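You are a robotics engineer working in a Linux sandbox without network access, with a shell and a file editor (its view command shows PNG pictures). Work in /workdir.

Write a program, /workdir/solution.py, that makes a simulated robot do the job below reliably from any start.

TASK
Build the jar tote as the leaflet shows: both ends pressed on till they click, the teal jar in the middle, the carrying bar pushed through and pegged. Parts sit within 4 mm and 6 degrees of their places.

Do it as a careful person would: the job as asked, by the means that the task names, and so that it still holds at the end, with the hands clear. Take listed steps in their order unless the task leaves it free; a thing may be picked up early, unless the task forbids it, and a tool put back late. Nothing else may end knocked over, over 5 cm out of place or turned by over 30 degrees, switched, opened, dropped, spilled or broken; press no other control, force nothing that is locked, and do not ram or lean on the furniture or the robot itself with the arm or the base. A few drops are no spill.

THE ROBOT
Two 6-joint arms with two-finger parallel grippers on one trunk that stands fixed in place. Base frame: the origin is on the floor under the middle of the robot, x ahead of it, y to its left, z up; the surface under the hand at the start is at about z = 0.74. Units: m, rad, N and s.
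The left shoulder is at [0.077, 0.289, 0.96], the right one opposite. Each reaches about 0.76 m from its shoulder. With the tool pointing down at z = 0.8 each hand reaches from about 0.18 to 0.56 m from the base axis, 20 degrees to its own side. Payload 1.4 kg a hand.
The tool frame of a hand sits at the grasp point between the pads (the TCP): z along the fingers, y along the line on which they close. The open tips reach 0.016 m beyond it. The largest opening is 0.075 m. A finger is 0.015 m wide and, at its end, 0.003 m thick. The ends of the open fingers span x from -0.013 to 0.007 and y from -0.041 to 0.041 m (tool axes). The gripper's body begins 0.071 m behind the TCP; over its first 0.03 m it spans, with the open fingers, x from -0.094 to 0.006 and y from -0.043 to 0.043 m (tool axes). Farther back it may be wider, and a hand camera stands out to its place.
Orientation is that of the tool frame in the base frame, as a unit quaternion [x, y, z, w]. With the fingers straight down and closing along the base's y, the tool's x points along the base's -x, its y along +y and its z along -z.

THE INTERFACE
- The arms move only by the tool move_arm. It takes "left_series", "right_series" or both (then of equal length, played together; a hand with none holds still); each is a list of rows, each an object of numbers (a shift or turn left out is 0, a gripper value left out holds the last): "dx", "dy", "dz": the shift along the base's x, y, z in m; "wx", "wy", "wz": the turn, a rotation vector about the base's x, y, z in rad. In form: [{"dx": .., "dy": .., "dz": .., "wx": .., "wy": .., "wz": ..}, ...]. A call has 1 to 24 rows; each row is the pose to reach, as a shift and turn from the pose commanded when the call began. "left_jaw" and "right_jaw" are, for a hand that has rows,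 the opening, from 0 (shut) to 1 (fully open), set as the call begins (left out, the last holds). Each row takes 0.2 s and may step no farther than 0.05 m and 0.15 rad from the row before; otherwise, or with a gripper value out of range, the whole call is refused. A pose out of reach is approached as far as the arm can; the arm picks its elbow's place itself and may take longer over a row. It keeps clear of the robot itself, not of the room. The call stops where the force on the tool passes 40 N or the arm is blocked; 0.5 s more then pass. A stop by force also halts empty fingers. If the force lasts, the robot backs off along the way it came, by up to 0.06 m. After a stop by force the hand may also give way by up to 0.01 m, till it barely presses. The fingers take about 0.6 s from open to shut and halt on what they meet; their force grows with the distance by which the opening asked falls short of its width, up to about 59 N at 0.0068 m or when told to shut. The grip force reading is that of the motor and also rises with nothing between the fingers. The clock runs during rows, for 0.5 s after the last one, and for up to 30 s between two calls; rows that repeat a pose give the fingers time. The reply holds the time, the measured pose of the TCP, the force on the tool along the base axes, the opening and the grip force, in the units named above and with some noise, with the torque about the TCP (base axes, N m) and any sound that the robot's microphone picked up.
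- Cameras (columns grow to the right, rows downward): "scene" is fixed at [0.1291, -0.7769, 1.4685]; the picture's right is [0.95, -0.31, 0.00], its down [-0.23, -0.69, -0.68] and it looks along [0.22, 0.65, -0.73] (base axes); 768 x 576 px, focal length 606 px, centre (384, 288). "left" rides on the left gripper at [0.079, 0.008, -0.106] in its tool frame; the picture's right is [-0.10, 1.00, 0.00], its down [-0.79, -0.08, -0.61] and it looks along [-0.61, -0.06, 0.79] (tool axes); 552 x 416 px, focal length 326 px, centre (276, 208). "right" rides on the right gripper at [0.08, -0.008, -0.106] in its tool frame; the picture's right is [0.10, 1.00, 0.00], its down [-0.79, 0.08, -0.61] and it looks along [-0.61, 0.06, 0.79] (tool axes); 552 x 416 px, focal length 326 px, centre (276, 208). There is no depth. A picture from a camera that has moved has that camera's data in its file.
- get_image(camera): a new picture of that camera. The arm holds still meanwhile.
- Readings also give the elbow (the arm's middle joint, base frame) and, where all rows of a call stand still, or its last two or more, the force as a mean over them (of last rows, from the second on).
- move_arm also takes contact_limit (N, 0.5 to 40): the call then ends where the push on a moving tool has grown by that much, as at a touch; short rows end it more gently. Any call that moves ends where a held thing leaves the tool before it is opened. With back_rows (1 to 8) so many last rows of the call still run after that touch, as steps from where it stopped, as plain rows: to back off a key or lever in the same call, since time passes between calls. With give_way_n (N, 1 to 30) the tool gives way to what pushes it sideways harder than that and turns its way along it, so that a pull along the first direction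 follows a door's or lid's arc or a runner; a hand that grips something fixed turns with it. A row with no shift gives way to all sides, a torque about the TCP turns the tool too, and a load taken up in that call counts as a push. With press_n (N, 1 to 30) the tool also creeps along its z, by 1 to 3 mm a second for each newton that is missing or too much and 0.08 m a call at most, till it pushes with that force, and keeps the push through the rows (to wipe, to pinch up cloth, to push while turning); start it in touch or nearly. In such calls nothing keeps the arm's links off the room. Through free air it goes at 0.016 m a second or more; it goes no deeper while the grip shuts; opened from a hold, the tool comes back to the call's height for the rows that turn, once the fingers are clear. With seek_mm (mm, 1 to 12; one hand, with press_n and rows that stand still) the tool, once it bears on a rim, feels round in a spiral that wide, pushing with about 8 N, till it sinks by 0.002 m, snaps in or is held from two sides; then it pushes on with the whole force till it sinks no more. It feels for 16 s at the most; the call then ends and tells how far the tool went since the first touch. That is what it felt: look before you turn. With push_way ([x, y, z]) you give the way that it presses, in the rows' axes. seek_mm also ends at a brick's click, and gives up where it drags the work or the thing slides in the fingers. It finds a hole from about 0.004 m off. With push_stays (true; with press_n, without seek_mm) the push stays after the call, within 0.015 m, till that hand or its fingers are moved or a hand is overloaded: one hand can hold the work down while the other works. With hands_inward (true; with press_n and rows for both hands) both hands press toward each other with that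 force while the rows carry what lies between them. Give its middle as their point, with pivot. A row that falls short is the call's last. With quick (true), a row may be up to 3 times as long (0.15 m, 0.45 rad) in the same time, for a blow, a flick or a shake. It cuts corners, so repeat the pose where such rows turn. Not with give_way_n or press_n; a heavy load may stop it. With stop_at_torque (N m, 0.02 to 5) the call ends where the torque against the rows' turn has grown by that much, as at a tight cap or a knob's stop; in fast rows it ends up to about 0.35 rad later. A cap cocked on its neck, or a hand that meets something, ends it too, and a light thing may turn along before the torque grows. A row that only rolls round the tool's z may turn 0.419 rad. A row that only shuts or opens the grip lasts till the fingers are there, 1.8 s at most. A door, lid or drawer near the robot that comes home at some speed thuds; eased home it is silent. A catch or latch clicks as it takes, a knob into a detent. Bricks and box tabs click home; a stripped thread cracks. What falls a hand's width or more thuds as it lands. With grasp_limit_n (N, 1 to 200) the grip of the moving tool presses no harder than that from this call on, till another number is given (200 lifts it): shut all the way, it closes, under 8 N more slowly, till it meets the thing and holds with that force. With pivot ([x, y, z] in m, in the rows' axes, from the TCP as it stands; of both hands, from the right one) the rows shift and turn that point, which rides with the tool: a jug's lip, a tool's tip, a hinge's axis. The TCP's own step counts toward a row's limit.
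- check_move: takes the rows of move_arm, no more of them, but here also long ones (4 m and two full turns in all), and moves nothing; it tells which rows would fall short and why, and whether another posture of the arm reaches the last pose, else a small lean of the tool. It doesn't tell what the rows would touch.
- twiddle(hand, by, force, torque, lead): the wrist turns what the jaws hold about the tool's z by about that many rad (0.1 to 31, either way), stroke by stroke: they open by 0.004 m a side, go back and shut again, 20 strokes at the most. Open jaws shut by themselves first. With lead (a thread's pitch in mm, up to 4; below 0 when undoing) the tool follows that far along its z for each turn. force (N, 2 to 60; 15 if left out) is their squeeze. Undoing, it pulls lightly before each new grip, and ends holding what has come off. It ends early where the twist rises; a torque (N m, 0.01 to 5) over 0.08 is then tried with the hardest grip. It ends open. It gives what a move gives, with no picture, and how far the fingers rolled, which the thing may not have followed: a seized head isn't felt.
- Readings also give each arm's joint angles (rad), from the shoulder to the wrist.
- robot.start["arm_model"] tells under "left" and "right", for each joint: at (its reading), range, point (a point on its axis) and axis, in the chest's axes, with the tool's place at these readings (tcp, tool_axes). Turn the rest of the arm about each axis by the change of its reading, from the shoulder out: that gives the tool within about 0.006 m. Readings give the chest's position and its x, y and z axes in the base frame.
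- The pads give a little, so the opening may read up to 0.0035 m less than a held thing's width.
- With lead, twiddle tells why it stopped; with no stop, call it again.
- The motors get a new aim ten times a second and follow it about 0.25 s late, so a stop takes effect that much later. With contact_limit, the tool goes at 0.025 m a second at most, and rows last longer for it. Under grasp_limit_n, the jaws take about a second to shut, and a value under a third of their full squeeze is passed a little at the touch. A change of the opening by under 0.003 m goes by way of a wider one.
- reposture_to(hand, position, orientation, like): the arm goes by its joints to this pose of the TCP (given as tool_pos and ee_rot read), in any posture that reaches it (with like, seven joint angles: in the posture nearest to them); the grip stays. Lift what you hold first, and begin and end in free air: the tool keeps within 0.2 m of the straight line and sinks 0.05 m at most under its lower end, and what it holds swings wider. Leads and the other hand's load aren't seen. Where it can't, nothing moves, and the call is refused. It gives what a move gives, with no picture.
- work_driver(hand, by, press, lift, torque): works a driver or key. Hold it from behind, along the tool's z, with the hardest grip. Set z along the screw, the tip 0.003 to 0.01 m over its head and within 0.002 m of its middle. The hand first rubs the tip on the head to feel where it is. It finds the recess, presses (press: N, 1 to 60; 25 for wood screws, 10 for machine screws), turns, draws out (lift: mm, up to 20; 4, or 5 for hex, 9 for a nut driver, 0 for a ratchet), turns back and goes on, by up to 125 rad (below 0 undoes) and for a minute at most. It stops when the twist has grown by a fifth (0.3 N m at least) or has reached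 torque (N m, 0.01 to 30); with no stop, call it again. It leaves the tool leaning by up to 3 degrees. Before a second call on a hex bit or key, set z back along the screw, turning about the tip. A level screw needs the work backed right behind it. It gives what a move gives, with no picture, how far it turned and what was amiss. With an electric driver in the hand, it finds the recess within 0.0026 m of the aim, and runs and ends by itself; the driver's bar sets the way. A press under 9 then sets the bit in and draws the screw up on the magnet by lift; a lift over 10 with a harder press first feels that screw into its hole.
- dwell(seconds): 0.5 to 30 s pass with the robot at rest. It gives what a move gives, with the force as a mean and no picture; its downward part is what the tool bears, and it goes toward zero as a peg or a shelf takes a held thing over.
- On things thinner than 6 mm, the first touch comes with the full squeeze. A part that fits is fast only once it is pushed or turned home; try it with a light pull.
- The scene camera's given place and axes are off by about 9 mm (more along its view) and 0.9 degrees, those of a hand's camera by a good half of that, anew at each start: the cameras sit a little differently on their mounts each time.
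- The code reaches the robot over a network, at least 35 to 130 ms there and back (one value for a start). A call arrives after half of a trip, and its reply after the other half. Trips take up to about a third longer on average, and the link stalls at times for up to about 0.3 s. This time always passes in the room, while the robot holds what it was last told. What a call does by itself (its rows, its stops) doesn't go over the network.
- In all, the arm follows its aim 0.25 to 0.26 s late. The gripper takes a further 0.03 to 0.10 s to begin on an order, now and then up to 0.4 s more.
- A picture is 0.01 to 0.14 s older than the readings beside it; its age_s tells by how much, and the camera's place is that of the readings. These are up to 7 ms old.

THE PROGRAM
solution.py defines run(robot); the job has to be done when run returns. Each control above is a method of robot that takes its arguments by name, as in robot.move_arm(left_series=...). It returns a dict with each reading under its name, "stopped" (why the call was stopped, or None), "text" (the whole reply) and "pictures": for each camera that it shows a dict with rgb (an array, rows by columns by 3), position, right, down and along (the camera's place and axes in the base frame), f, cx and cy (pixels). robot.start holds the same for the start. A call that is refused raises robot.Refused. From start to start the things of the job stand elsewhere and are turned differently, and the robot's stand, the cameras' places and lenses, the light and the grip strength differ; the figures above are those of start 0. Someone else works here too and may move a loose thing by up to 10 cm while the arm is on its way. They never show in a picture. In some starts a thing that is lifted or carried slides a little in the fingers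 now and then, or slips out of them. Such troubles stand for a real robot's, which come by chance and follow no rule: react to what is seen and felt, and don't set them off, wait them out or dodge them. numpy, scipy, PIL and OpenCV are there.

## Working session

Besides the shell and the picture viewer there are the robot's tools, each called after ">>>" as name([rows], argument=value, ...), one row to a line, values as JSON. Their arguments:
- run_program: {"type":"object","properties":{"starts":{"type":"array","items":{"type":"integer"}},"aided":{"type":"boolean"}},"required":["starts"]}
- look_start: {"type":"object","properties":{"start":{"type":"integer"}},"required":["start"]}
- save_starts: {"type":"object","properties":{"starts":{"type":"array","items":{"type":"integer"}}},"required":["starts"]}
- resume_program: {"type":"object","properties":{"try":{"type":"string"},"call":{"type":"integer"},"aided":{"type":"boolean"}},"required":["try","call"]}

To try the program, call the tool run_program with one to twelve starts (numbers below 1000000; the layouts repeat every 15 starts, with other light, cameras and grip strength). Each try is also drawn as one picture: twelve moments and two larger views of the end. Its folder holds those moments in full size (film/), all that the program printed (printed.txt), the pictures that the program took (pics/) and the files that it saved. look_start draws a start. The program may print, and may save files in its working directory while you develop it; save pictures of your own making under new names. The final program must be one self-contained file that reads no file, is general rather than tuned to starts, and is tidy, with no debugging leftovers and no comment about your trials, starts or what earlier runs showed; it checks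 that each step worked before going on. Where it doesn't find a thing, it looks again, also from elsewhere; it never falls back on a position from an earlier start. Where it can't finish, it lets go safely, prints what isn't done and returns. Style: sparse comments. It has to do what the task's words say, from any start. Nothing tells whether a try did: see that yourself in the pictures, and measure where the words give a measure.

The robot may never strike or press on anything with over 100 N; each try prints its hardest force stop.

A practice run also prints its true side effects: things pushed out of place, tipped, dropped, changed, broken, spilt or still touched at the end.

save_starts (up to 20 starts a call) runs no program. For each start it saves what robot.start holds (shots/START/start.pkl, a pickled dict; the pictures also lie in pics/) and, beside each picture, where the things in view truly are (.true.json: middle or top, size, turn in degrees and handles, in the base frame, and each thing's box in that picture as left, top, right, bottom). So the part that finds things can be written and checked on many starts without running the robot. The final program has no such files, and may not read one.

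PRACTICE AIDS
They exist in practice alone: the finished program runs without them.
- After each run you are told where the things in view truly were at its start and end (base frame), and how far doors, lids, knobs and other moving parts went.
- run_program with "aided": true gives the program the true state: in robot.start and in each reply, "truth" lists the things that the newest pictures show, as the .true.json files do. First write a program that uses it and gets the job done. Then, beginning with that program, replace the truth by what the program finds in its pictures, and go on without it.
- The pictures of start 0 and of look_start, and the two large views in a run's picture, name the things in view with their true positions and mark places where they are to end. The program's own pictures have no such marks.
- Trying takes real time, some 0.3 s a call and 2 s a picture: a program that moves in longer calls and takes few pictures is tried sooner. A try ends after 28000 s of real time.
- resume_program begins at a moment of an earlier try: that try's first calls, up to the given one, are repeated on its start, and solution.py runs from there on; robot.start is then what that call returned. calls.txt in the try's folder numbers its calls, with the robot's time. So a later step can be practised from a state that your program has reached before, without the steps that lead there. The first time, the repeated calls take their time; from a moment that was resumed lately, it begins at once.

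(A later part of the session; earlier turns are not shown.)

```bash
cd /workdir; cat src/e_arm.py; cat src/j_job.py
```

```text
# ---------------------------------------------------------------- what is believed, and how surely

def doubt(shift, turn):
    """Six standard deviations from millimetres and degrees."""
    return np.r_[np.broadcast_to(shift, 3) * MM, np.broadcast_to(turn, 3) * DEG]


def pose_of(member):
    """None stands for the table, whose frame is the base frame."""
    return np.eye(4) if member is None else member.pose()


class Belief:
    """One Kalman filter over the errors of both arms, their cameras and all things."""

    def __init__(self):
        self.P = np.zeros((0, 0))
        self.members = []

    def join(self, member, sigma):
        member.slot = np.arange(len(sigma)) + len(self.P)
        self.P = np.pad(self.P, (0, len(sigma)))
        self.members.append(member)
        self.loosen(member.slot, sigma)

    def leave(self, member):
        self.members.remove(member)
        self.P = np.delete(np.delete(self.P, member.slot, 0), member.slot, 1)
        for each in self.members:
            each.slot = each.slot - len(member.slot) * (each.slot > member.slot[0])

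    def loosen(self, slot, sigma, keep=1.0):
        self.P[slot] *= keep
        self.P[:, slot] *= keep
        root = np.diag(sigma) if np.ndim(sigma) == 1 else sigma
        self.P[np.ix_(slot, slot)] += root @ root.T

    def sway(self, member):
        """How the errors twist a member about the base origin."""
        H = np.zeros((6, len(self.P)))
        while member is not None:
            H[:, member.slot] += member.sway()
            member = member.parent
        return H

    def between(self, member, other):
        """How the errors twist a member as the other one has it."""
        return adjoint(inv(pose_of(other))) @ (self.sway(member) - self.sway(other))

    def spread(self, member, other):
        H = self.between(member, other)
        return H @ self.P @ H.T

    def learn(self, member, other, seen, information, pull=0):
        """Takes in that the member lies at the pose seen from the other, or off it as pull says."""
        total = np.zeros(len(self.P))
        for _ in range(3):
            H = self.between(member, other)
            miss = unscrew(seen @ inv(member.pose()) @ pose_of(other))
            gain = self.P @ H.T @ np.linalg.inv(np.eye(6) + information @ H @ self.P @ H.T)
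            step = gain @ (information @ (miss + H @ total) + pull) - total
            total += step
            for each in self.members:
                each.correct(step[each.slot])
            if abs(step).max() < 0.004:
                break
        self.P -= gain @ information @ H @ self.P
        self.P = (self.P + self.P.T) / 2

    def attach(self, thing, parent):
        twist, T = self.sway(thing) - self.sway(parent), thing.pose()
        thing.parent, thing.place = parent, inv(pose_of(parent)) @ T
        self.restate(thing.slot, np.linalg.solve(thing.sway(), twist))

    def restate(self, slot, rows):
        change = np.eye(len(self.P))
        change[slot] = rows
        self.P = change @ self.P @ change.T


class Thing:
    """A body whose place is given in its parent: the table (None), a hand or another thing."""

    def __init__(self, kind, shape, place, parent=None):
        self.kind, self.shape, self.place, self.parent = kind, shape, place, parent
        self.hits = self.misses = self.clearest = self.holes = 0
        self.site, self.askew = None, False

    def pose(self):
        return self.place if self.parent is None else self.parent.pose() @ self.place

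    def middle(self):
        return carry(self.pose(), self.shape.middle)

    def sway(self):
        frame = pose(carry(self.place, self.shape.middle))
        return adjoint(frame if self.parent is None else self.parent.pose() @ frame)

    def correct(self, step):
        if step.any():
            self.place = shifted(turned(self.place, step[3:], carry(self.place, self.shape.middle)), step[:3])


class Camera:
    def __init__(self, name, picture, arm=None):
        self.name, self.parent, self.lens = name, arm, Lens(picture)
        self.given = self.place = camera_pose(picture) if arm is None else inv(arm.chain.first) @ camera_pose(picture)
        self.table = table_tone(picture)

    def pose(self):
        return self.place if self.parent is None else self.parent.pose() @ self.place

    def sway(self):
        return adjoint(self.pose())

    def correct(self, step):
        self.place = self.place @ screw(step)


# ---------------------------------------------------------------- the arms

ROW = ("dx", "dy", "dz", "wx", "wy", "wz")
WIDEST = 0.075
PAD = np.array([-1, 0, 8]) * MM
STIFFNESS = np.array([80, 80, 80, 10, 10, 10])
TRAIL = np.array([5, 3, 4.5, 5.5, 5.5, 5.5]) * 0.001
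TRAIL_BY_WEIGHT = np.array([0, 1.2, 1, 3.5, 10, 0]) * 0.001
PLAY = 0.003
FINEST = 0.0008
ARM_BALLS = 16
STRAY = 0.002
# About how far each joint moves the hand, in metres a radian.
LEVERS = np.array([0.4, 0.4, 0.35, 0.22, 0.2, 0.15])


class Arm:
    """Moves in true joint angles, which differ from the readings by errors that the belief learns."""

    def __init__(self, robot, hand, belief):
        self.robot, self.hand, self.belief = robot, hand, belief
        self.chain = Chain(robot.start, hand)
        self.parent = self.held = None
        self.reply, self.heard = robot.start, ""
        self.opening = robot.start[hand + "_grip_width"]
        self.read = self.aim = self.chain.solve(self.chain.first)
        self.side, self.shunned, self.adrift = np.zeros(6), [], 0
        self.rest = np.array([0 if hand == "left" else -0.8, -0.35, 0.45, -0.5, 0, 0])
        # Rows: joint offsets, sag under weight, play in the gears, the unexplained rest, base and tool offsets.
        self.errors = np.zeros((6, 6))
        self.errors[0] = np.array([0, 0.4, -0.3, 0, 0, 0]) * DEG
        self.errors[1] = np.array([0, 0.06, 0.03, 0.3, 0.5, 0]) * DEG
        self.errors[2] = np.array([-2.5, 0, 0, -0.5, -1, -1]) * 0.001
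        self.errors[4, 4], self.now = -DEG, None
        self.errors[4, [0, 2]] = gap(self.pose(), self.chain.first)[[0, 2]] + MM
        belief.join(self, np.r_[np.array([0.4, 0.5, 0.5, 2.2, 1.3, 2.2, 0, 0.08, 0.12, 0.3, 0.5, 0.3]) * DEG,
                                np.array([1, 0.5, 0.5, 1.5, 1.5, 2]) * 0.001, np.full(6, STRAY),
                                doubt((2, 2.5, 1.5), (0.2, 0.4, 0.3)), doubt((0.7, 0.3, 1.5), 0.2)])
        # The readings are zeroed so that the tool starts near its read place, whatever the joints' offsets.
        drift = (adjoint(pose(-self.chain.first[:3, 3])) @ belief.sway(self))[[0, 2]]
        drift[:, self.slot[24:27]] *= -1
        belief.restate(self.slot[[24, 26]], -drift)
        self.camera = Camera(hand, robot.start["pictures"][hand], self)
        belief.join(self.camera, doubt((4, 5, 6), 0.4))
        # For each joint, how far the command lies off the reading: on average, and more while it moves.
        self.trail = np.c_[np.zeros(6), TRAIL]
        self.trail_doubt = np.tile(np.diag([0.005, 0.002]) ** 2, (6, 1, 1))
        self.correct(np.zeros(36))

    def correct(self, step):
        self.errors = self.errors + step.reshape(6, 6)
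        self.now = None

    def factors(self, read, side):
        return np.stack(np.broadcast_arrays(1, self.chain.weight(read), side, 1), -2)

    def state(self):
        if self.now is None:
            factors = self.factors(self.read, self.side)
            q = self.read + (factors * self.errors[:4]).sum(0)
            self.now = q, self.tool(q), factors
        return self.now

    def joints(self):
        return self.state()[0]

    def pose(self):
        return self.state()[1]

    def base(self):
        foot = pose(self.chain.points[0])
        return foot @ screw(self.errors[4]) @ inv(foot)

    def tool(self, q):
        return self.base() @ self.chain.tool(q) @ screw(self.errors[5])

    def solve(self, T):
        return self.chain.solve(inv(self.base()) @ T @ screw(-self.errors[5]))

    def bend(self, q):
        fore = self.chain.points[3] - self.chain.points[2]
        return q[..., 2] + np.arctan2(fore[0], fore[2])

    def room(self, q):
        """How far, in rad, the joints stay from their limits and the elbow from straight."""
        read = q - self.errors[0]
        room = np.minimum(np.minimum(read - self.chain.low, self.chain.high - read).min(-1), (self.bend(q) - 0.2) / 2)
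        return np.nan_to_num(np.minimum(room, 1.4 - abs(q[..., 4])), nan=-1)

    def sway(self):
        q, T, factors = self.state()
        twists = adjoint(self.base()) @ self.chain.twists(q)
        return np.hstack([twists * row for row in factors] + [adjoint(pose(self.chain.points[0])), adjoint(T)])

    def balls(self, q, opening):
        """Balls that fill the arm and then the hand, at each of the joint angles q."""
        frames, p = self.base() @ self.chain.links(q), self.chain.points
        hand = hand_balls(round(opening / MM))
        parts = [(frames[:, 1], np.linspace(p[1], p[2], 6), 0.052),
                 (frames[:, 2], np.linspace(p[2] + 0.055 * EZ, p[3], 6), 0.038),
                 (frames[:, 3], p[4] + np.array([(0.05, 0, 0.01), (0.07, 0, 0.01), (0, 0, 0), (0, 0, 0.045)]), 0.037),
                 (frames[:, 5] @ self.chain.home @ screw(self.errors[5]), hand[:, :3], hand[:, 3])]
        found = []
        for T, centres, radius in parts:
            centres = centres @ T[:, :3, :3].transpose(0, 2, 1) + T[:, None, :3, 3]
            found.append(np.dstack([centres, np.broadcast_to(radius, centres.shape[:2])]))
        return np.concatenate(found, 1)

    def note(self, T):
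        read = self.chain.solve(T)
        if np.isnan(read).any():
            return
        change = read - self.read
        keep = np.exp(-norm(change) / 0.5)
        self.belief.loosen(self.slot[18:24], np.full(6, STRAY * np.sqrt(1 - keep ** 2)), keep)
        self.errors[3] *= keep
        self.side = np.clip(self.side + change / PLAY, -1, 1)
        self.read, self.now = read, None

    def send(self, rows, jaw=None, **options):
        options[self.hand + "_series"] = [dict(zip(ROW, map(float, row))) for row in rows]
        if jaw is not None:
            options[self.hand + "_jaw"] = float(np.clip(jaw / WIDEST, 0, 1))
        try:
            self.reply = self.robot.move_arm(**options)
        except self.robot.Refused as refusal:
            raise Trouble(f"the {self.hand} arm refused a move: {refusal}") from None
        self.opening = self.reply[self.hand + "_grip_width"]
        self.heard += str(self.reply.get("heard") or "")
        self.note(pose(self.reply[self.hand + "_tool_pos"],
                       Rotation.from_quat(self.reply[self.hand + "_ee_rot"]).as_matrix()))

    def grip(self, opening, **options):
        self.send(np.zeros((5, 6)), opening, **options)

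    def leading(self, goals, ways):
        """The command that brings the joints to these readings when they come the given ways."""
        return goals + self.trail[:, 0] + (self.trail[:, 1] + TRAIL_BY_WEIGHT * abs(self.chain.weight(goals))) * ways

    def halt(self, path):
        """The robot has cut a move short. Where it met a fixed thing, that posture is shunned from now on."""
        self.aim, self.adrift = self.read, 0 if self.reply["stopped"] else 3
        self.trail_doubt[:, 0, 0] += 0.01 ** 2
        if "robot's body" in self.reply["text"] or "was blocked" in self.reply["text"]:
            ahead = path[norm(path - self.joints()).argmin():][:3][-1]
            self.shunned.append(self.joints() + 0.1 * unit(ahead - self.joints()))
        raise Trouble(f"the {self.hand} arm was stopped: {self.reply['stopped'] or 'out of reach'}")

    def drive(self, path, push=None, free=True, jaw=None):
        """Follows true joint angles, one set a row, leading each joint by what its friction takes.

        push holds for each row a force and torque, about the base origin, that the tool is to exert.
        """
        if self.room(path).min() < min(self.room(self.joints()), 0) - 0.15 or self.bend(path[-1]) < 0.15:
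            raise Trouble(f"out of the {self.hand} arm's reach")
        steps = np.diff(path, axis=0, prepend=self.joints()[None])
        ways = np.array(list(itertools.accumulate(steps / FINEST, lambda a, b: np.clip(a + b, -1, 1),
                                                  initial=np.zeros(6)))[1:])
        sides = np.where(abs(ways) > 0.9, ways, self.side)
        goals = path - (self.factors(path - self.errors[0], sides) * self.errors[:4]).sum(-2)
        aims = self.leading(goals, ways)
        if push is not None:
            aims += np.einsum("nij,ni->nj", self.chain.twists(path), push) / STIFFNESS
        aims = np.r_[self.aim[None], aims]
        tools = self.chain.tool(aims)
        rows = [max(norm(step[:3]) / 0.042, norm(step[3:]) / 0.13) for step in map(gap, tools, tools[1:])]
        rows[0] = max(rows[0], abs(aims[1] - aims[0]).sum() / 0.07)
        aims = np.concatenate([np.linspace(a, b, int(count) + 2)[1:] for a, b, count in zip(aims, aims[1:], rows)])
        for first in range(0, len(aims), 20):
            chunk, origin = aims[first:first + 20], self.chain.tool(self.aim)
            self.send([gap(origin, T) for T in self.chain.tool(chunk)], jaw)
            self.aim = chunk[-1]
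            if self.reply["stopped"] or "out of reach" in self.reply["text"]:
                self.halt(path)
        self.side, self.now = np.where(abs(ways[-1]) > 0.9, sides[-1], self.side), None
        self.trail_doubt[:, 0, 0] += 0.001 ** 2 + (0.002 * min(norm(steps).sum(), 1)) ** 2
        if free and self.adrift:
            # After a row out of reach, the pose that the robot counts from is known only roughly.
            self.aim = self.aim + (self.read - goals[-1]) / (4 - self.adrift)
            self.adrift -= 1
        elif free:
            terms = np.c_[np.ones(6), ways[-1]] * (abs(ways[-1]) > 0.9)[:, None]
            miss = np.clip(goals[-1] - self.read, -0.04, 0.04)
            lever = np.einsum("jab,jb->ja", self.trail_doubt, terms)
            gain = lever / ((lever * terms).sum(1, keepdims=True) + 0.004 ** 2)
            self.trail = np.clip(self.trail + gain * miss[:, None], -0.04, 0.04)
            self.trail_doubt -= gain[:, :, None] * lever[:, None]

    def line(self, start, goal, pace=0.03, last=0.002):
        """Joint angles along a straight joint move, eased at both ends; pace is in metres a row."""
        step = gap(self.tool(start), self.tool(goal))
        length = max(norm(step[:3]), 0.3 * norm(step[3:]), 0.35 * abs(goal - start).max(), 1e-6)
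        marks, stride = [length], last
        while marks[-1] > stride:
            marks.append(marks[-1] - stride)
            stride = min(1.7 * stride, pace, max(marks[-1] / 2, min(0.012, pace)))
        return start + np.outer(marks[::-1], goal - start) / length

    def follow(self, way, jaw=None):
        legs = [self.line(a, b, last=0.008) for a, b in zip(way[:-2], way[1:-1])] + [self.line(*way[-2:])]
        self.drive(np.concatenate(legs), jaw=jaw)

    def straight(self, start, goal, pace=0.01, last=0.001):
        """Joint angles along a straight move of the tool."""
        first, second = self.solve(start), self.solve(goal)
        if np.isnan([first, second]).any():
            raise Trouble(f"out of the {self.hand} arm's reach")
        shares = (self.line(first, second, pace, last) - first) @ (second - first) / max(norm(second - first) ** 2, 1e-18)
        return self.solve(np.array([stepped(start, share * gap(start, goal)) for share in shares]))
# ---------------------------------------------------------------- the job

class Job:
    def __init__(self, robot):
        self.world = World(robot)
        self.scout, self.fitter = Scout(self.world), Fitter(self.world)
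        self.setbacks = self.tries_held = self.known = 0
        self.nearest, self.missing, self.prepared = self.world.arms[1], [], False

    def steps(self):
        """The leaflet's steps from where the bar has got to; of the sites in one step any may come first."""
        world = self.world
        floor, = world.all("floor")
        left = np.sign(floor.place[1, 0])
        steps = [[end_site(floor, side)] for side in (-left, left)]
        steps += [[slat_site(floor, side, level) for side in (-1, 1)] for level in (0, 1)]
        steps += [[jar_site(floor, side)] for side in (left, 0, -left)]
        bar, = [bar for bar in world.all("bar") if bar.site] or [None]
        pegs = [peg for peg in world.all("peg") if peg.site]
        if bar is None:
            return steps + [[bar_site(floor, turn, 0) for turn in (0, np.pi)]]
        if bar.site.name != "bar":
            return steps + [[bar_site(floor, yaw_of(bar.site.place[:3, 0]), 1)]]
        if bar.parent is not floor or not bar.site.holds(bar):
            return steps + [[bar_site(floor, np.pi * any(peg.place[0, 3] > 0 for peg in pegs), 2)]]
        return steps + [[peg_site(bar, side)] for side in (left, -left)]

    def open_steps(self):
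        goals = np.array([part.site.goal[:3, 3] for part in self.world.things if part.site and part.kind != "bar"] + [EZ])
        steps = [[site for site in step if norm(goals - site.goal[:3, 3]).min() > MM] for step in self.steps()]
        return [step for step in steps if step]

    def ease(self):
        """After setbacks the fingers may come nearer to other things."""
        return np.clip(self.setbacks - 1, 0, 5) * MM

    def options(self, site, things):
        """The cheapest way for each hand to bring each of the things to a site; setbacks vary the choice."""
        world, grasps, found = self.world, GRASPS[site.kind], []
        own = np.array([grasp.cost for grasp in grasps]) + world.rng.uniform(0, self.setbacks, len(grasps))
        for arm in world.arms:
            put = leaving(world, arm, site, np.array([grasp.hold for grasp in grasps]),
                          np.array([grasp.width for grasp in grasps]), things if len(things) == 1 else ())
            for thing in things:
                if thing.site:
                    thing.place = thing.place @ straightening(site.kind, inv(site.pose()) @ thing.pose())
                costs = own[:, None] + taking(world, arm, thing, thing.pose(), grasps, ease=self.ease())
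                costs += put if thing.site else put.min(1, keepdims=True)
                best, turn = np.unravel_index(costs.argmin(), costs.shape)
                found.append((costs.min(), arm, thing, grasps[best], ALIKE[site.kind][turn]))
        return found

    def detours(self, sites, thing):
        """Ways to take a thing so that it can be laid down in a better place, or passed to the other hand."""
        world, grasps, found = self.world, GRASPS[thing.kind], []
        places, rests = stopovers(world, thing, sites)
        places, rests = places[np.argsort(rests)[:25]], np.sort(rests)[:25]
        for arm in world.arms:
            costs = taking(world, arm, thing, thing.pose(), grasps, ease=self.ease()) + [[grasp.cost / 2] for grasp in grasps]
            costs += world.rng.uniform(0, 0.5 + self.setbacks, (len(grasps), 1))
            others, own = onward(world, world.other(arm), thing, sites)
            able = np.argsort(costs.min(1))[:min(np.isfinite(costs.min(1)).sum(), 40)]
            meetings = [costs[i].min() + (own[:, None] + crowding(thing, grasps[i].hold, grasps[i].width, others)).min()
                        for i in able]
            for i, rank in zip(able, np.argsort(np.argsort(meetings))):
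                hold, width = grasps[i].hold, grasps[i].width
                cost = (rests[:, None] + laying(world, arm, thing, hold, width, places)).min(initial=30)
                if rank < 4:
                    cost = min(cost, passing(world, arm, thing, hold, width, others, own)[0])
                found.append((costs[i].min() + cost + 3, arm, thing, grasps[i], ALIKE[thing.kind][costs[i].argmin()]))
        return found

    def astray(self, thing):
        """Whether a part lies askew, or in the tote."""
        level = abs(thing.pose()[2, :3]).max() > 0.998 and lowest(thing.shape, thing.pose()) < TABLE + 0.01
        return self.world.in_tote(thing) or not level

    def fetch(self, sites):
        """Takes a part for one of the sites in hand, first of all one that is astray."""
        kind = sites[0].kind
        things = [thing for thing in self.world.all(kind) if thing.site is None or kind == "bar"]
        if not things:
            self.scout.search(self.world.arms[1], 3)
            raise Trouble(f"no {kind} was in sight")
        things = list(filter(self.astray, things)) or things
        for site, thing in itertools.product(sites, things):
            if thing.site is None and site.holds(thing, 3 * MM):
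                return self.adopt(site, thing)
        plans = [plan for site in sites for plan in self.options(site, things)]
        if min(plan[0] for plan in plans) > 9 and not things[0].site:
            plans += [plan for thing in things for plan in self.detours(sites, thing)]
        self.fitter.pick(*self.choose(plans, things))

    def choose(self, plans, things):
        cost, arm, thing, grasp, turn = min(plans, key=lambda plan: plan[0])
        trace('plan', thing.kind, cost, arm.hand, carry(grasp.hold, PAD) / MM, grasp.hold[:3, 2], 'tip', grasp.tip)
        if np.isinf(cost):
            self.scout.verify(things[self.setbacks % len(things)])
            raise Trouble(f"no hand can take the {thing.kind}")
        thing.place = thing.place @ turn
        self.tries_held = 0
        return arm, thing, grasp

    def adopt(self, site, thing):
        """A part that fell into its seat stays there, as a pull might lift the floor. An end is still pressed home."""
        trace('adopt', site.name, site.offset(thing))
        if thing.kind != "end":
            self.world.belief.attach(thing, site.floor)
            return self.world.seat(thing, site)
        arm, thing, grasp = self.choose(self.options(site, [thing]), [thing])
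        self.fitter.clasp(arm, thing, grasp)
        self.fitter.seize(arm, thing, grasp)
        insertion = Insertion(self.fitter, arm, site, arrived=True)
        with suppress(Trouble):
            insertion.press()
        insertion.let_go()

    def fill(self, sites):
        arm, = [arm for arm in self.world.arms if arm.held] or [None]
        if arm is None:
            return self.fetch(sites)
        loose = arm.held.site is None
        self.tries_held += 1
        if loose and (self.tries_held > 4 or arm.held.kind != sites[0].kind):
            return self.fitter.regrasp(arm, [])
        costs = [placing(self.world, arm, site).min() for site in sites]
        if loose and (self.tries_held > 3 or np.isinf(min(costs))):
            return self.fitter.regrasp(arm, sites)
        Insertion(self.fitter, arm, sites[np.argmin(costs)]).run()
        self.setbacks = 0

    def check_seats(self, thing):
        """Looks for a lost part in the empty seats for its sort near where it was last."""
        for site in sum(self.open_steps(), []) if self.scout.anchored() else ():
            if site.kind.split()[-1] == thing.kind.split()[-1] and norm((site.pose()[:3, 3] - thing.middle())[:2]) < 0.075:
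                for lodging in site.lodgings:
                    if thing.kind in self.scout.lacking():
                        self.scout.probe(thing.kind, site.base, site.place @ lodging)

    def take_stock(self):
        """Looks for what has left a hand or its place."""
        world = self.world
        lost = [thing for thing in world.things if thing.parent is None and thing.misses > 1]
        lost = lost or [thing for thing in world.things if thing.parent in world.things and thing.misses > 3]
        emptied = [arm for arm in world.arms if arm.held and arm.opening < 0.004]
        for arm in emptied:
            thing, arm.held = arm.held, None
            world.belief.attach(thing, thing.site and thing.site.base)
            world.belief.loosen(thing.slot, world.slack(thing))
            lost += [] if thing.site else [thing]
        for thing in lost:
            trace('lost', thing.kind, thing.middle())
            self.nearest = world.arms[int(thing.middle()[1] < 0)]
            world.lose(thing)
        self.known, self.missing = max(self.known, len(world.things) + len(lost)), self.missing + lost
        for arm in emptied:
            self.fitter.rise(arm)
        while self.missing:
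            self.check_seats(self.missing.pop())
        if len(world.things) < self.known or not self.scout.anchored():
            self.scout.search(self.nearest, 3)
        self.known = len(world.things)
        for bar in world.all("bar"):
            trace('holes', bar.holes, bar.pose()[2, :3])
            if bar.holes < 0 and bar.site is None:
                bar.place, bar.holes = bar.place @ pose(R=rot(EX * np.pi / 2)), -bar.holes
        if not self.scout.anchored():
            raise Trouble("the floor is not in sight")

    def inspect(self):
        """Looks the finished tote over from both sides."""
        world = self.world
        for arm in world.arms:
            world.park(world.other(arm))
            world.examine(arm, *world.all("bar"), *world.all("end"), *world.all("peg"))
        trace('final', *[part.site.offset(part) for part in world.things if part.site])

    def advance(self):
        """Does the next thing that is to be done; True once nothing is left."""
        if not self.prepared:
            self.prepare()
        self.take_stock()
        steps = self.open_steps()
        if steps:
            self.fill(steps[0])
            return False
        self.inspect()
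        return not self.open_steps()

    def prepare(self):
        for arm in self.world.arms:
            self.world.see_fingers(arm, View(self.world.robot.start["pictures"][arm.hand], arm.camera.table))
        self.scout.survey()
        self.scout.verify_new()
        if self.scout.lacking():
            self.scout.search(self.world.arms[1], 2)
            self.scout.bounds()
        self.prepared = True

    def work(self):
        """Goes on till the tote is built or setbacks pile up, and then takes both hands clear."""
        for _ in range(90):
            try:
                if self.advance():
                    break
            except Exception as trouble:
                print(f"Setback: {trouble}.")
                self.setbacks += 1
                if self.setbacks > 8:
                    break
        for arm in 2 * self.world.arms:
            try:
                self.withdraw(arm)
            except Exception as trouble:
                print(f"Setback: {trouble}.")

    def withdraw(self, arm):
        if arm.held and arm.held.site:
            insertion = Insertion(self.fitter, arm, arm.held.site)
            self.fitter.glide(arm, insertion.tool(np.eye(4)), 0.005, free=False)
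            insertion.let_go()
        elif arm.held:
            self.fitter.regrasp(arm, [])
        self.world.park(arm)

    def undone(self):
        if not self.world.all("floor"):
            return ["floor"]
        names = [site.name for step in self.open_steps() for site in step[:2 if step[0].kind == "slat" else 1]]
        names += ["peg"] * 2 * any("bar" in name for name in names)
        return names + [part.site.name for part in self.world.things
                        if part.site and part.kind != "bar" and not part.site.holds(part, 4 * MM)]
```

```bash
cd /workdir; sed -n 150,300p runs/057_start407/live.txt | cut -c1-190 | grep -v "   near\|   wide" | head -90; ls runs/057_start407; ls runs/057_start407/film
```

```text
[185 t398 c55]    high [[0.2, 2.9, -14.3], [-0.7, 2.8, -13.2]] tilt [ 1.6 -3.6  1.2] sd 0.27  F [ 3.3  0.  -5. ]
[197 t423 c55]    in [[1.3, 2.5, 3.4], [1.2, 2.5, 3.5]] tilt [ 0.1 -0.2  0.2] sd 1.17  F [0.2 1.6 0.3]
[198 t424 c55]    press 4 [[-1.0, 3.2, -0.9], [-0.9, 3.2, -0.7]] tilt [ 0.3  0.3 -0.1] sd 1.22  F [-0.9  1.9  0.9]
[199 t426 c55]    press 8 [[15.1, 3.2, -15.0], [15.2, 3.2, -14.7]] tilt [ 0.4 -3.2 -0.2] sd 1.29  F [1.1 2.3 4.3]
[200 t427 c55]    press 12 [[17.4, 3.2, -16.2], [17.6, 3.2, -15.8]] tilt [ 0.5 -3.7 -0.3] sd 1.26  F [0.3 0.9 3. ]
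[201 t428 c55]    press 16 [[17.8, 3.2, -16.7], [18.0, 3.2, -16.4]] tilt [ 0.4 -3.8 -0.3] sd 1.27  F [3.1 1.1 8.6]
[203 t432 c55] look left flo+*0.74/0.6/286 sla+0.93/0.9/158 sla+0.92/0.9/148 sla?0.38/0.2/45 sla+0.90/0.6/129 end+*0.61/0.8/99
[204 t432 c56] look right flo+*0.71/0.7/424 sla+0.89/0.8/113 sla+0.85/0.7/202 sla+0.70/0.9/47 sta-0.29/0.6/114 end+*0.97/0.9/293
[204 t432 c56]    high [[-0.2, 2.8, -14.7], [-1.1, 2.8, -14.0]] tilt [ 1.  -3.6  1.2] sd 0.24  F [-0.3  0.3 -5.6]
[216 t458 c56]    in [[2.8, 2.0, 5.5], [2.8, 2.0, 5.6]] tilt [ 0.1 -0.6 -0. ] sd 1.15  F [0.5 0.2 1.5]
[217 t459 c56]    press 4 [[-2.1, 1.7, 11.0], [-2.1, 1.7, 10.8]] tilt [-0.2  0.7 -0. ] sd 1.17  F [0.3 2.1 8.1]
[218 t460 c56]    press 8 [[1.5, 1.2, 9.9], [1.4, 1.2, 9.8]] tilt [-0.2  0.3  0.1] sd 1.18  F [-1.7  2.1  9.6]
[219 t462 c56]    press 12 [[1.6, 0.9, 9.0], [1.5, 0.9, 8.8]] tilt [-0.3  0.3  0.2] sd 1.19  F [-2.1  1.4 14.9]
[220 t463 c56]    press 16 [[1.7, 0.9, 8.6], [1.7, 0.9, 8.3]] tilt [-0.4  0.2  0. ] sd 1.20  F [ 0.7  3.1 19.6]
[222 t466 c57] look left flo-*0.40/0.7/284 sla+0.93/0.9/167 sla+0.93/0.9/150 sla?0.35/0.1/48 sla+0.90/0.6/133 end+*1.00/1.0/90
[223 t466 c57] look right flo-*0.29/0.7/469 sla+0.89/0.8/114 sla+0.85/0.8/203 sla?0.43/0.6/42 bar?0.29/0.3/50 sta-0.34/0.6/124 end+*0.96/0.9/294
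[223 t466 c58] watch 77 [0.13 0.14 0.15 0.16]
[225 t472 c59] look right flo+*0.56/0.7/430 sla?0.34/0.5/14 sla+0.82/0.7/96 sla+0.71/0.8/65 sta?0.28/0.2/40 end+*0.94/0.9/334
[225 t472 c59]    view [[19.7, 2.6, -5.9], [19.4, 2.6, -5.5]] tilt [ 0.6 -6.   0.5] sd 0.28  F [ 1.6  0.  -4.9]
[225 t472 c59]    high [[19.7, 2.6, -5.9], [19.4, 2.6, -5.5]] tilt [ 0.6 -6.   0.5] sd 0.28  F [ 1.6  0.  -4.9]
[237 t498 c59]    in [[4.3, 1.8, 4.0], [4.3, 1.8, 4.2]] tilt [ 0.2 -1.  -0. ] sd 1.12  F [-1.4  1.   1.9]
[238 t499 c59]    press 4 [[0.1, 2.6, 9.1], [0.2, 2.6, 9.1]] tilt [ 0.  -0.1 -0.1] sd 1.15  F [-1.   2.2  7.3]
[239 t500 c59]    press 8 [[-0.4, 2.1, 7.9], [-0.2, 2.1, 7.7]] tilt [-0.3  0.  -0.3] sd 1.16  F [-3.2  0.4  9.9]
[240 t502 c59]    press 12 [[0.4, 2.3, 7.4], [0.7, 2.3, 7.3]] tilt [-0.2 -0.1 -0.4] sd 1.18  F [-3.3  2.2 13.7]
[241 t503 c59]    press 16 [[-0.3, 0.8, 6.7], [0.1, 0.8, 6.1]] tilt [-0.8 -0.  -0.6] sd 1.18  F [-1.   1.2 19.1]
[243 t506 c60]    swept end 0.80 108 -> 0.99 122 [ 28.    0.2  -1.    0.1 -10.    0.1]
[243 t506 c60] look left flo-*0.31/0.6/206 sla+0.92/0.9/125 sla+0.91/0.9/114 sla?0.48/0.3/25 sla+0.88/0.6/125 end+*0.99/0.9/122
[244 t510 c60] TROUBLE the end does not go in
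[244 t510 c60] == checkpoint 5
[244 t510 c60] lost stand [0.54 0.21 0.76]
[248 t520 c61] found stand [0.54 0.21 0.76] [ 0. -0.  1.] 0.84 0.93 213 merit 0.06 0
[253 t529 c64]    swept end 0.22 79 -> 0.85 76 [-54.9  -0.3   0.7  -0.1  22.   -0.1]
[253 t529 c65] look scene sla+*0.97/0.8/76 sla+*0.90/0.8/79 sla+*0.73/0.5/26 bar+*0.99/0.6/92 tea+0.90/0.7/45 jar+0.99/1.0/44 blo+0.90/0.8/54 jar+1.00/1.0/43 peg+0.89/0.4/15 peg+0.97/0.5/17 
[256 t539 c66] look right sla+*0.93/0.9/79 sla+*0.96/0.9/84 sla?* bar+*1.01/0.9/141 tea+0.93/0.8/86 jar+1.00/0.9/42 blo+0.93/0.7/67 peg+0.89/0.4/30 peg+0.93/0.7/37
[258 t544 c66] look right sla+*0.97/0.8/63 sla+*0.98/0.9/56 sla?* bar+*0.89/0.6/158 tea+0.93/0.8/86 jar+1.01/1.0/82 blo+1.03/0.9/90 jar+1.02/0.9/67 peg+0.84/0.5/34
[260 t547 c66] look right sla+*0.92/0.9/48 sla+*1.03/1.0/17 sla?* bar+*0.96/0.8/58 jar+1.02/0.9/88
[263 t554 c68] look right sla+*1.01/0.9/39 sla+*0.93/0.8/54 sla+*0.75/0.6/118 bar+*0.94/0.9/149 tea+0.90/0.8/52 jar+1.00/0.9/90 blo+1.03/0.9/15 jar+1.01/0.9/73 sta+0.84/1.0/172
[265 t558 c69] look right sla+*0.96/0.9/132 sla+*0.99/0.9/135 sla+*0.71/0.6/121 bar+*1.00/0.9/80 end-0.46/0.8/119 sta+0.84/0.9/233
[267 t564 c70] look right sla+*0.96/0.9/66 sla+*0.97/0.8/67 sla?* bar+*1.01/0.9/136 tea+0.82/0.8/75 jar+0.99/0.9/69
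[268 t564 c72] look scene sla+*0.97/0.8/76 sla+*0.91/0.8/79 sla+*0.78/0.7/59 bar+*0.99/0.6/92 tea+0.90/0.7/45 jar+0.99/1.0/43 blo+0.91/0.8/54 jar+1.01/1.0/44 peg+0.91/0.4/15 peg+0.97/0.4/17 
[270 t571 c72]    >> stopped in row 2 (left hand): the held thing left the tool; the commanded pose is now the measured one {'stopped in row 2 (left hand)': 'the held thing left the tool; th
[270 t571 c72] TROUBLE the right arm was stopped: stopped in row 2 (left hand): the held thing left the tool; the commanded pose is now the measured one
[270 t571 c72] == checkpoint 6
[271 t574 c72]    >>  thud, thud 
[273 t577 c73] look right sla+*0.97/0.9/85 sla+*0.89/0.9/97 sla?* bar+*1.02/0.9/123 jar+1.00/0.9/25 jar+0.99/0.8/38 sta+0.92/0.9/44
[275 t581 c74] look right sla+*0.94/0.9/129 sla+*0.93/0.9/139 sla+*0.67/0.9/91 bar+*0.98/0.9/80 jar+0.99/0.9/79 sta+0.83/0.9/240
[277 t585 c75] look right sla?* sla?* sla+*0.70/0.8/102 bar+*1.01/0.9/93 tea+0.92/0.8/96 jar+0.98/0.9/83 blo+0.97/0.8/56 jar+0.99/0.9/63 peg+0.95/0.6/38
[278 t585 c76] look scene sla+*0.98/0.8/76 sla+*0.89/0.8/79 sla+*0.93/0.7/23 bar+*1.00/0.6/92 tea+0.90/0.7/45 jar+1.00/1.0/43 blo+0.90/0.8/54 jar+1.01/1.0/44 peg+0.91/0.4/15 peg+0.97/0.4/17 
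[280 t591 c77] look right sla+*0.99/0.9/101 sla+*0.96/0.9/82 sla?* bar+*0.79/0.8/75 tea+0.93/0.8/84 jar+1.03/1.0/42 blo+1.00/0.9/89 jar+1.01/0.9/64 peg+0.91/0.5/33 peg+0.87/0.7/35
[282 t595 c78] look right sla+*0.96/0.9/83 sla+*0.89/0.9/85 sla+*0.99/0.9/37 bar+*0.91/0.6/135 tea+1.01/0.9/25 jar+1.01/1.0/81 blo+1.03/0.9/27 jar+1.02/0.9/68 sta+0.90/0.9/176
[284 t599 c78] look right sla+*0.94/0.8/63 sla+*0.94/0.9/52 sla?* bar+*0.93/0.5/66 jar+1.02/0.9/84
[286 t603 c79] look right sla+*0.96/0.9/42 sla+*0.87/0.9/78 sla+*0.62/0.9/107 bar+*1.03/0.9/125 jar+0.97/0.9/88 jar+1.00/0.9/78 sta+0.83/0.9/182
[288 t607 c81] look right sla+*0.95/0.9/151 sla+*0.95/0.9/149 sla+*0.63/0.9/107 bar+*1.02/0.9/28 end-0.08/1.0/136 sta+0.79/0.9/171
[290 t612 c81] look right sla+*0.97/0.8/17 sla+*1.00/0.8/40 sla?* bar+*1.03/0.9/144 tea+0.91/0.8/105 jar+0.99/0.9/96 blo+0.99/0.6/14 jar+1.02/0.9/16 peg+0.94/0.6/17
[291 t612 c83] look scene sla+*0.97/0.8/76 sla+*0.91/0.8/79 sla+*0.93/0.7/38 bar+*1.00/0.6/92 tea+0.90/0.7/45 jar+0.99/1.0/43 blo+0.90/0.8/54 jar+1.01/1.0/44 peg+0.89/0.4/15 peg+0.97/0.5/17 
[293 t617 c84] look right sla?* sla?* sla+*0.94/0.9/29 bar+*0.93/0.7/75 tea+0.91/0.8/77 jar+1.02/1.0/51 blo+0.75/0.9/97 peg+0.91/0.6/38 peg+0.88/0.8/33 sta+0.75/0.8/32
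[295 t621 c85] look right sla+*0.97/0.9/90 sla+*0.87/0.9/84 sla?* bar+*0.92/0.6/158 tea+0.89/0.7/81 jar+1.00/1.0/78 blo+0.87/0.9/80 jar+1.02/0.9/48
[297 t624 c85] look right sla+*0.96/0.9/130 sla+*0.94/0.9/120 sla?* bar+*0.90/0.8/79 jar+0.99/0.9/82
[299 t628 c87] look right sla+*0.99/0.9/90 sla+*0.95/0.9/84 sla+*0.73/0.9/103 bar+*1.00/0.9/137 jar+1.00/0.9/101 jar+0.97/0.9/40 end-0.06/1.0/92 sta+0.81/0.9/104
[301 t633 c89] look right sla+*0.94/0.9/155 sla+*0.95/0.9/150 sla+*0.64/0.8/99 bar+*1.04/0.7/21 end-0.08/1.0/121 sta+0.77/0.9/146
[303 t638 c89] look right flo+0.72/0.7/296 sla?* sla+*1.04/0.6/22 sla?* bar+*1.02/0.9/140 tea+0.92/0.8/104 jar+0.99/0.9/92 blo+0.90/0.4/14 jar+0.98/0.7/27 peg+0.92/0.7/41
[304 t638 c96] look scene flo+0.68/0.6/61 sla+*0.97/0.8/76 sla+*0.91/0.8/79 sla+*0.91/0.7/36 bar+*0.99/0.6/92 tea+0.90/0.7/45 jar+1.00/1.0/43 blo+0.91/0.8/54 jar+1.01/1.0/44 peg+0.89/0.4/15 
[306 t652 c99] look right sla+*0.90/0.7/34 sla+*0.99/0.9/46 sla?* bar+*0.92/0.9/150 tea+0.95/0.9/93 jar+1.00/1.0/79 blo+0.99/0.9/67 jar+1.00/0.9/68 peg+0.90/0.4/29 peg+0.87/0.8/33
[308 t660 c104] look right sla?* sla?* sla?* bar+*0.87/0.8/66 jar+1.02/1.0/54 blo+1.04/0.9/67 jar+1.01/0.9/79 peg+0.81/0.4/32
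[310 t668 c108] look right sla+*0.97/0.9/117 sla+*0.91/0.9/135 sla?* bar+*0.93/0.6/97 jar+1.05/0.9/20 jar+1.00/0.9/82 sta+0.93/0.9/114
[310 t668 c111] found slat [ 0.66 -0.06  0.77] [-0.23  0.92 -0.31] 0.74 0.44 90 merit -0.04 1
[310 t668 c111] watch 173 [1.59 2.95 3.02 3.05]
[312 t677 c112] look right flo+*0.87/0.7/198 sla+0.96/0.8/137 sla+0.96/0.8/139 sla+0.87/0.8/57 sla-*0.36/0.2/111
[312 t677 c112] verified slat 0 1 15.29 [ 0.66 -0.06  0.77] [-0.22  0.92 -0.31]
[312 t677 c112] holes 4 [ 0. -0.  1.]
[316 t691 c112] TROUBLE the left arm was stopped: out of reach
[316 t691 c112] == checkpoint 7
[316 t691 c112] lost end [0.25 0.33 0.9 ]
[316 t691 c112] watch 32 [0.33 0.33 0.33 0.37]
[317 t693 c112] TROUBLE the left arm was stopped: out of reach
[317 t693 c112] == checkpoint 8
[318 t694 c112] TROUBLE the left arm was stopped: out of reach
[318 t694 c112] == checkpoint 9
[319 t695 c112] TROUBLE the left arm was stopped: out of reach
[319 t695 c112] == checkpoint 10
[320 t696 c112] TROUBLE the left arm was stopped: out of reach
[320 t696 c112] == checkpoint 11
[322 t700 c113] look left flo+0.97/0.8/399 sla+*0.95/0.9/53 sla+*1.05/0.9/20 sla+*0.99/0.9/105 bar?* peg+0.94/0.4/23 sta+0.92/0.8/273
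[324 t706 c117] look left flo+1.02/0.5/14 sla+*0.98/0.9/140 sla+*0.99/0.8/138 sla?* bar+*0.95/0.5/102 tea+0.94/0.8/49 jar+0.99/0.7/30 blo+1.01/0.9/44 jar+0.97/0.8/41 peg+0.90/0.2/20 peg+0.94
[325 t712 c119] TROUBLE the left arm was stopped: out of reach
[326 t716 c119] UNDONE ['end', 'lower slat', 'lower slat', 'upper slat', 'upper slat', 'jar', 'teal jar', 'jar', "bar's first end", 'peg', 'peg'] troubles 9 MB 165
calls.txt
ck117.pkl
ck244.pkl
ck27.pkl
ck270.pkl
ck316.pkl
ck317.pkl
ck318.pkl
ck319.pkl
ck320.pkl
ck35.pkl
ck53.pkl
ck64.pkl
ck67.pkl
drives.pkl
film
film.png
live.txt
looks.pkl
pics
printed.txt
solution.py
00_0s.png
01_25s.png
02_68s.png
03_99s.png
04_149s.png
05_188s.png
06_263s.png
07_327s.png
08_450s.png
09_530s.png
10_644s.png
11_716s.png
```

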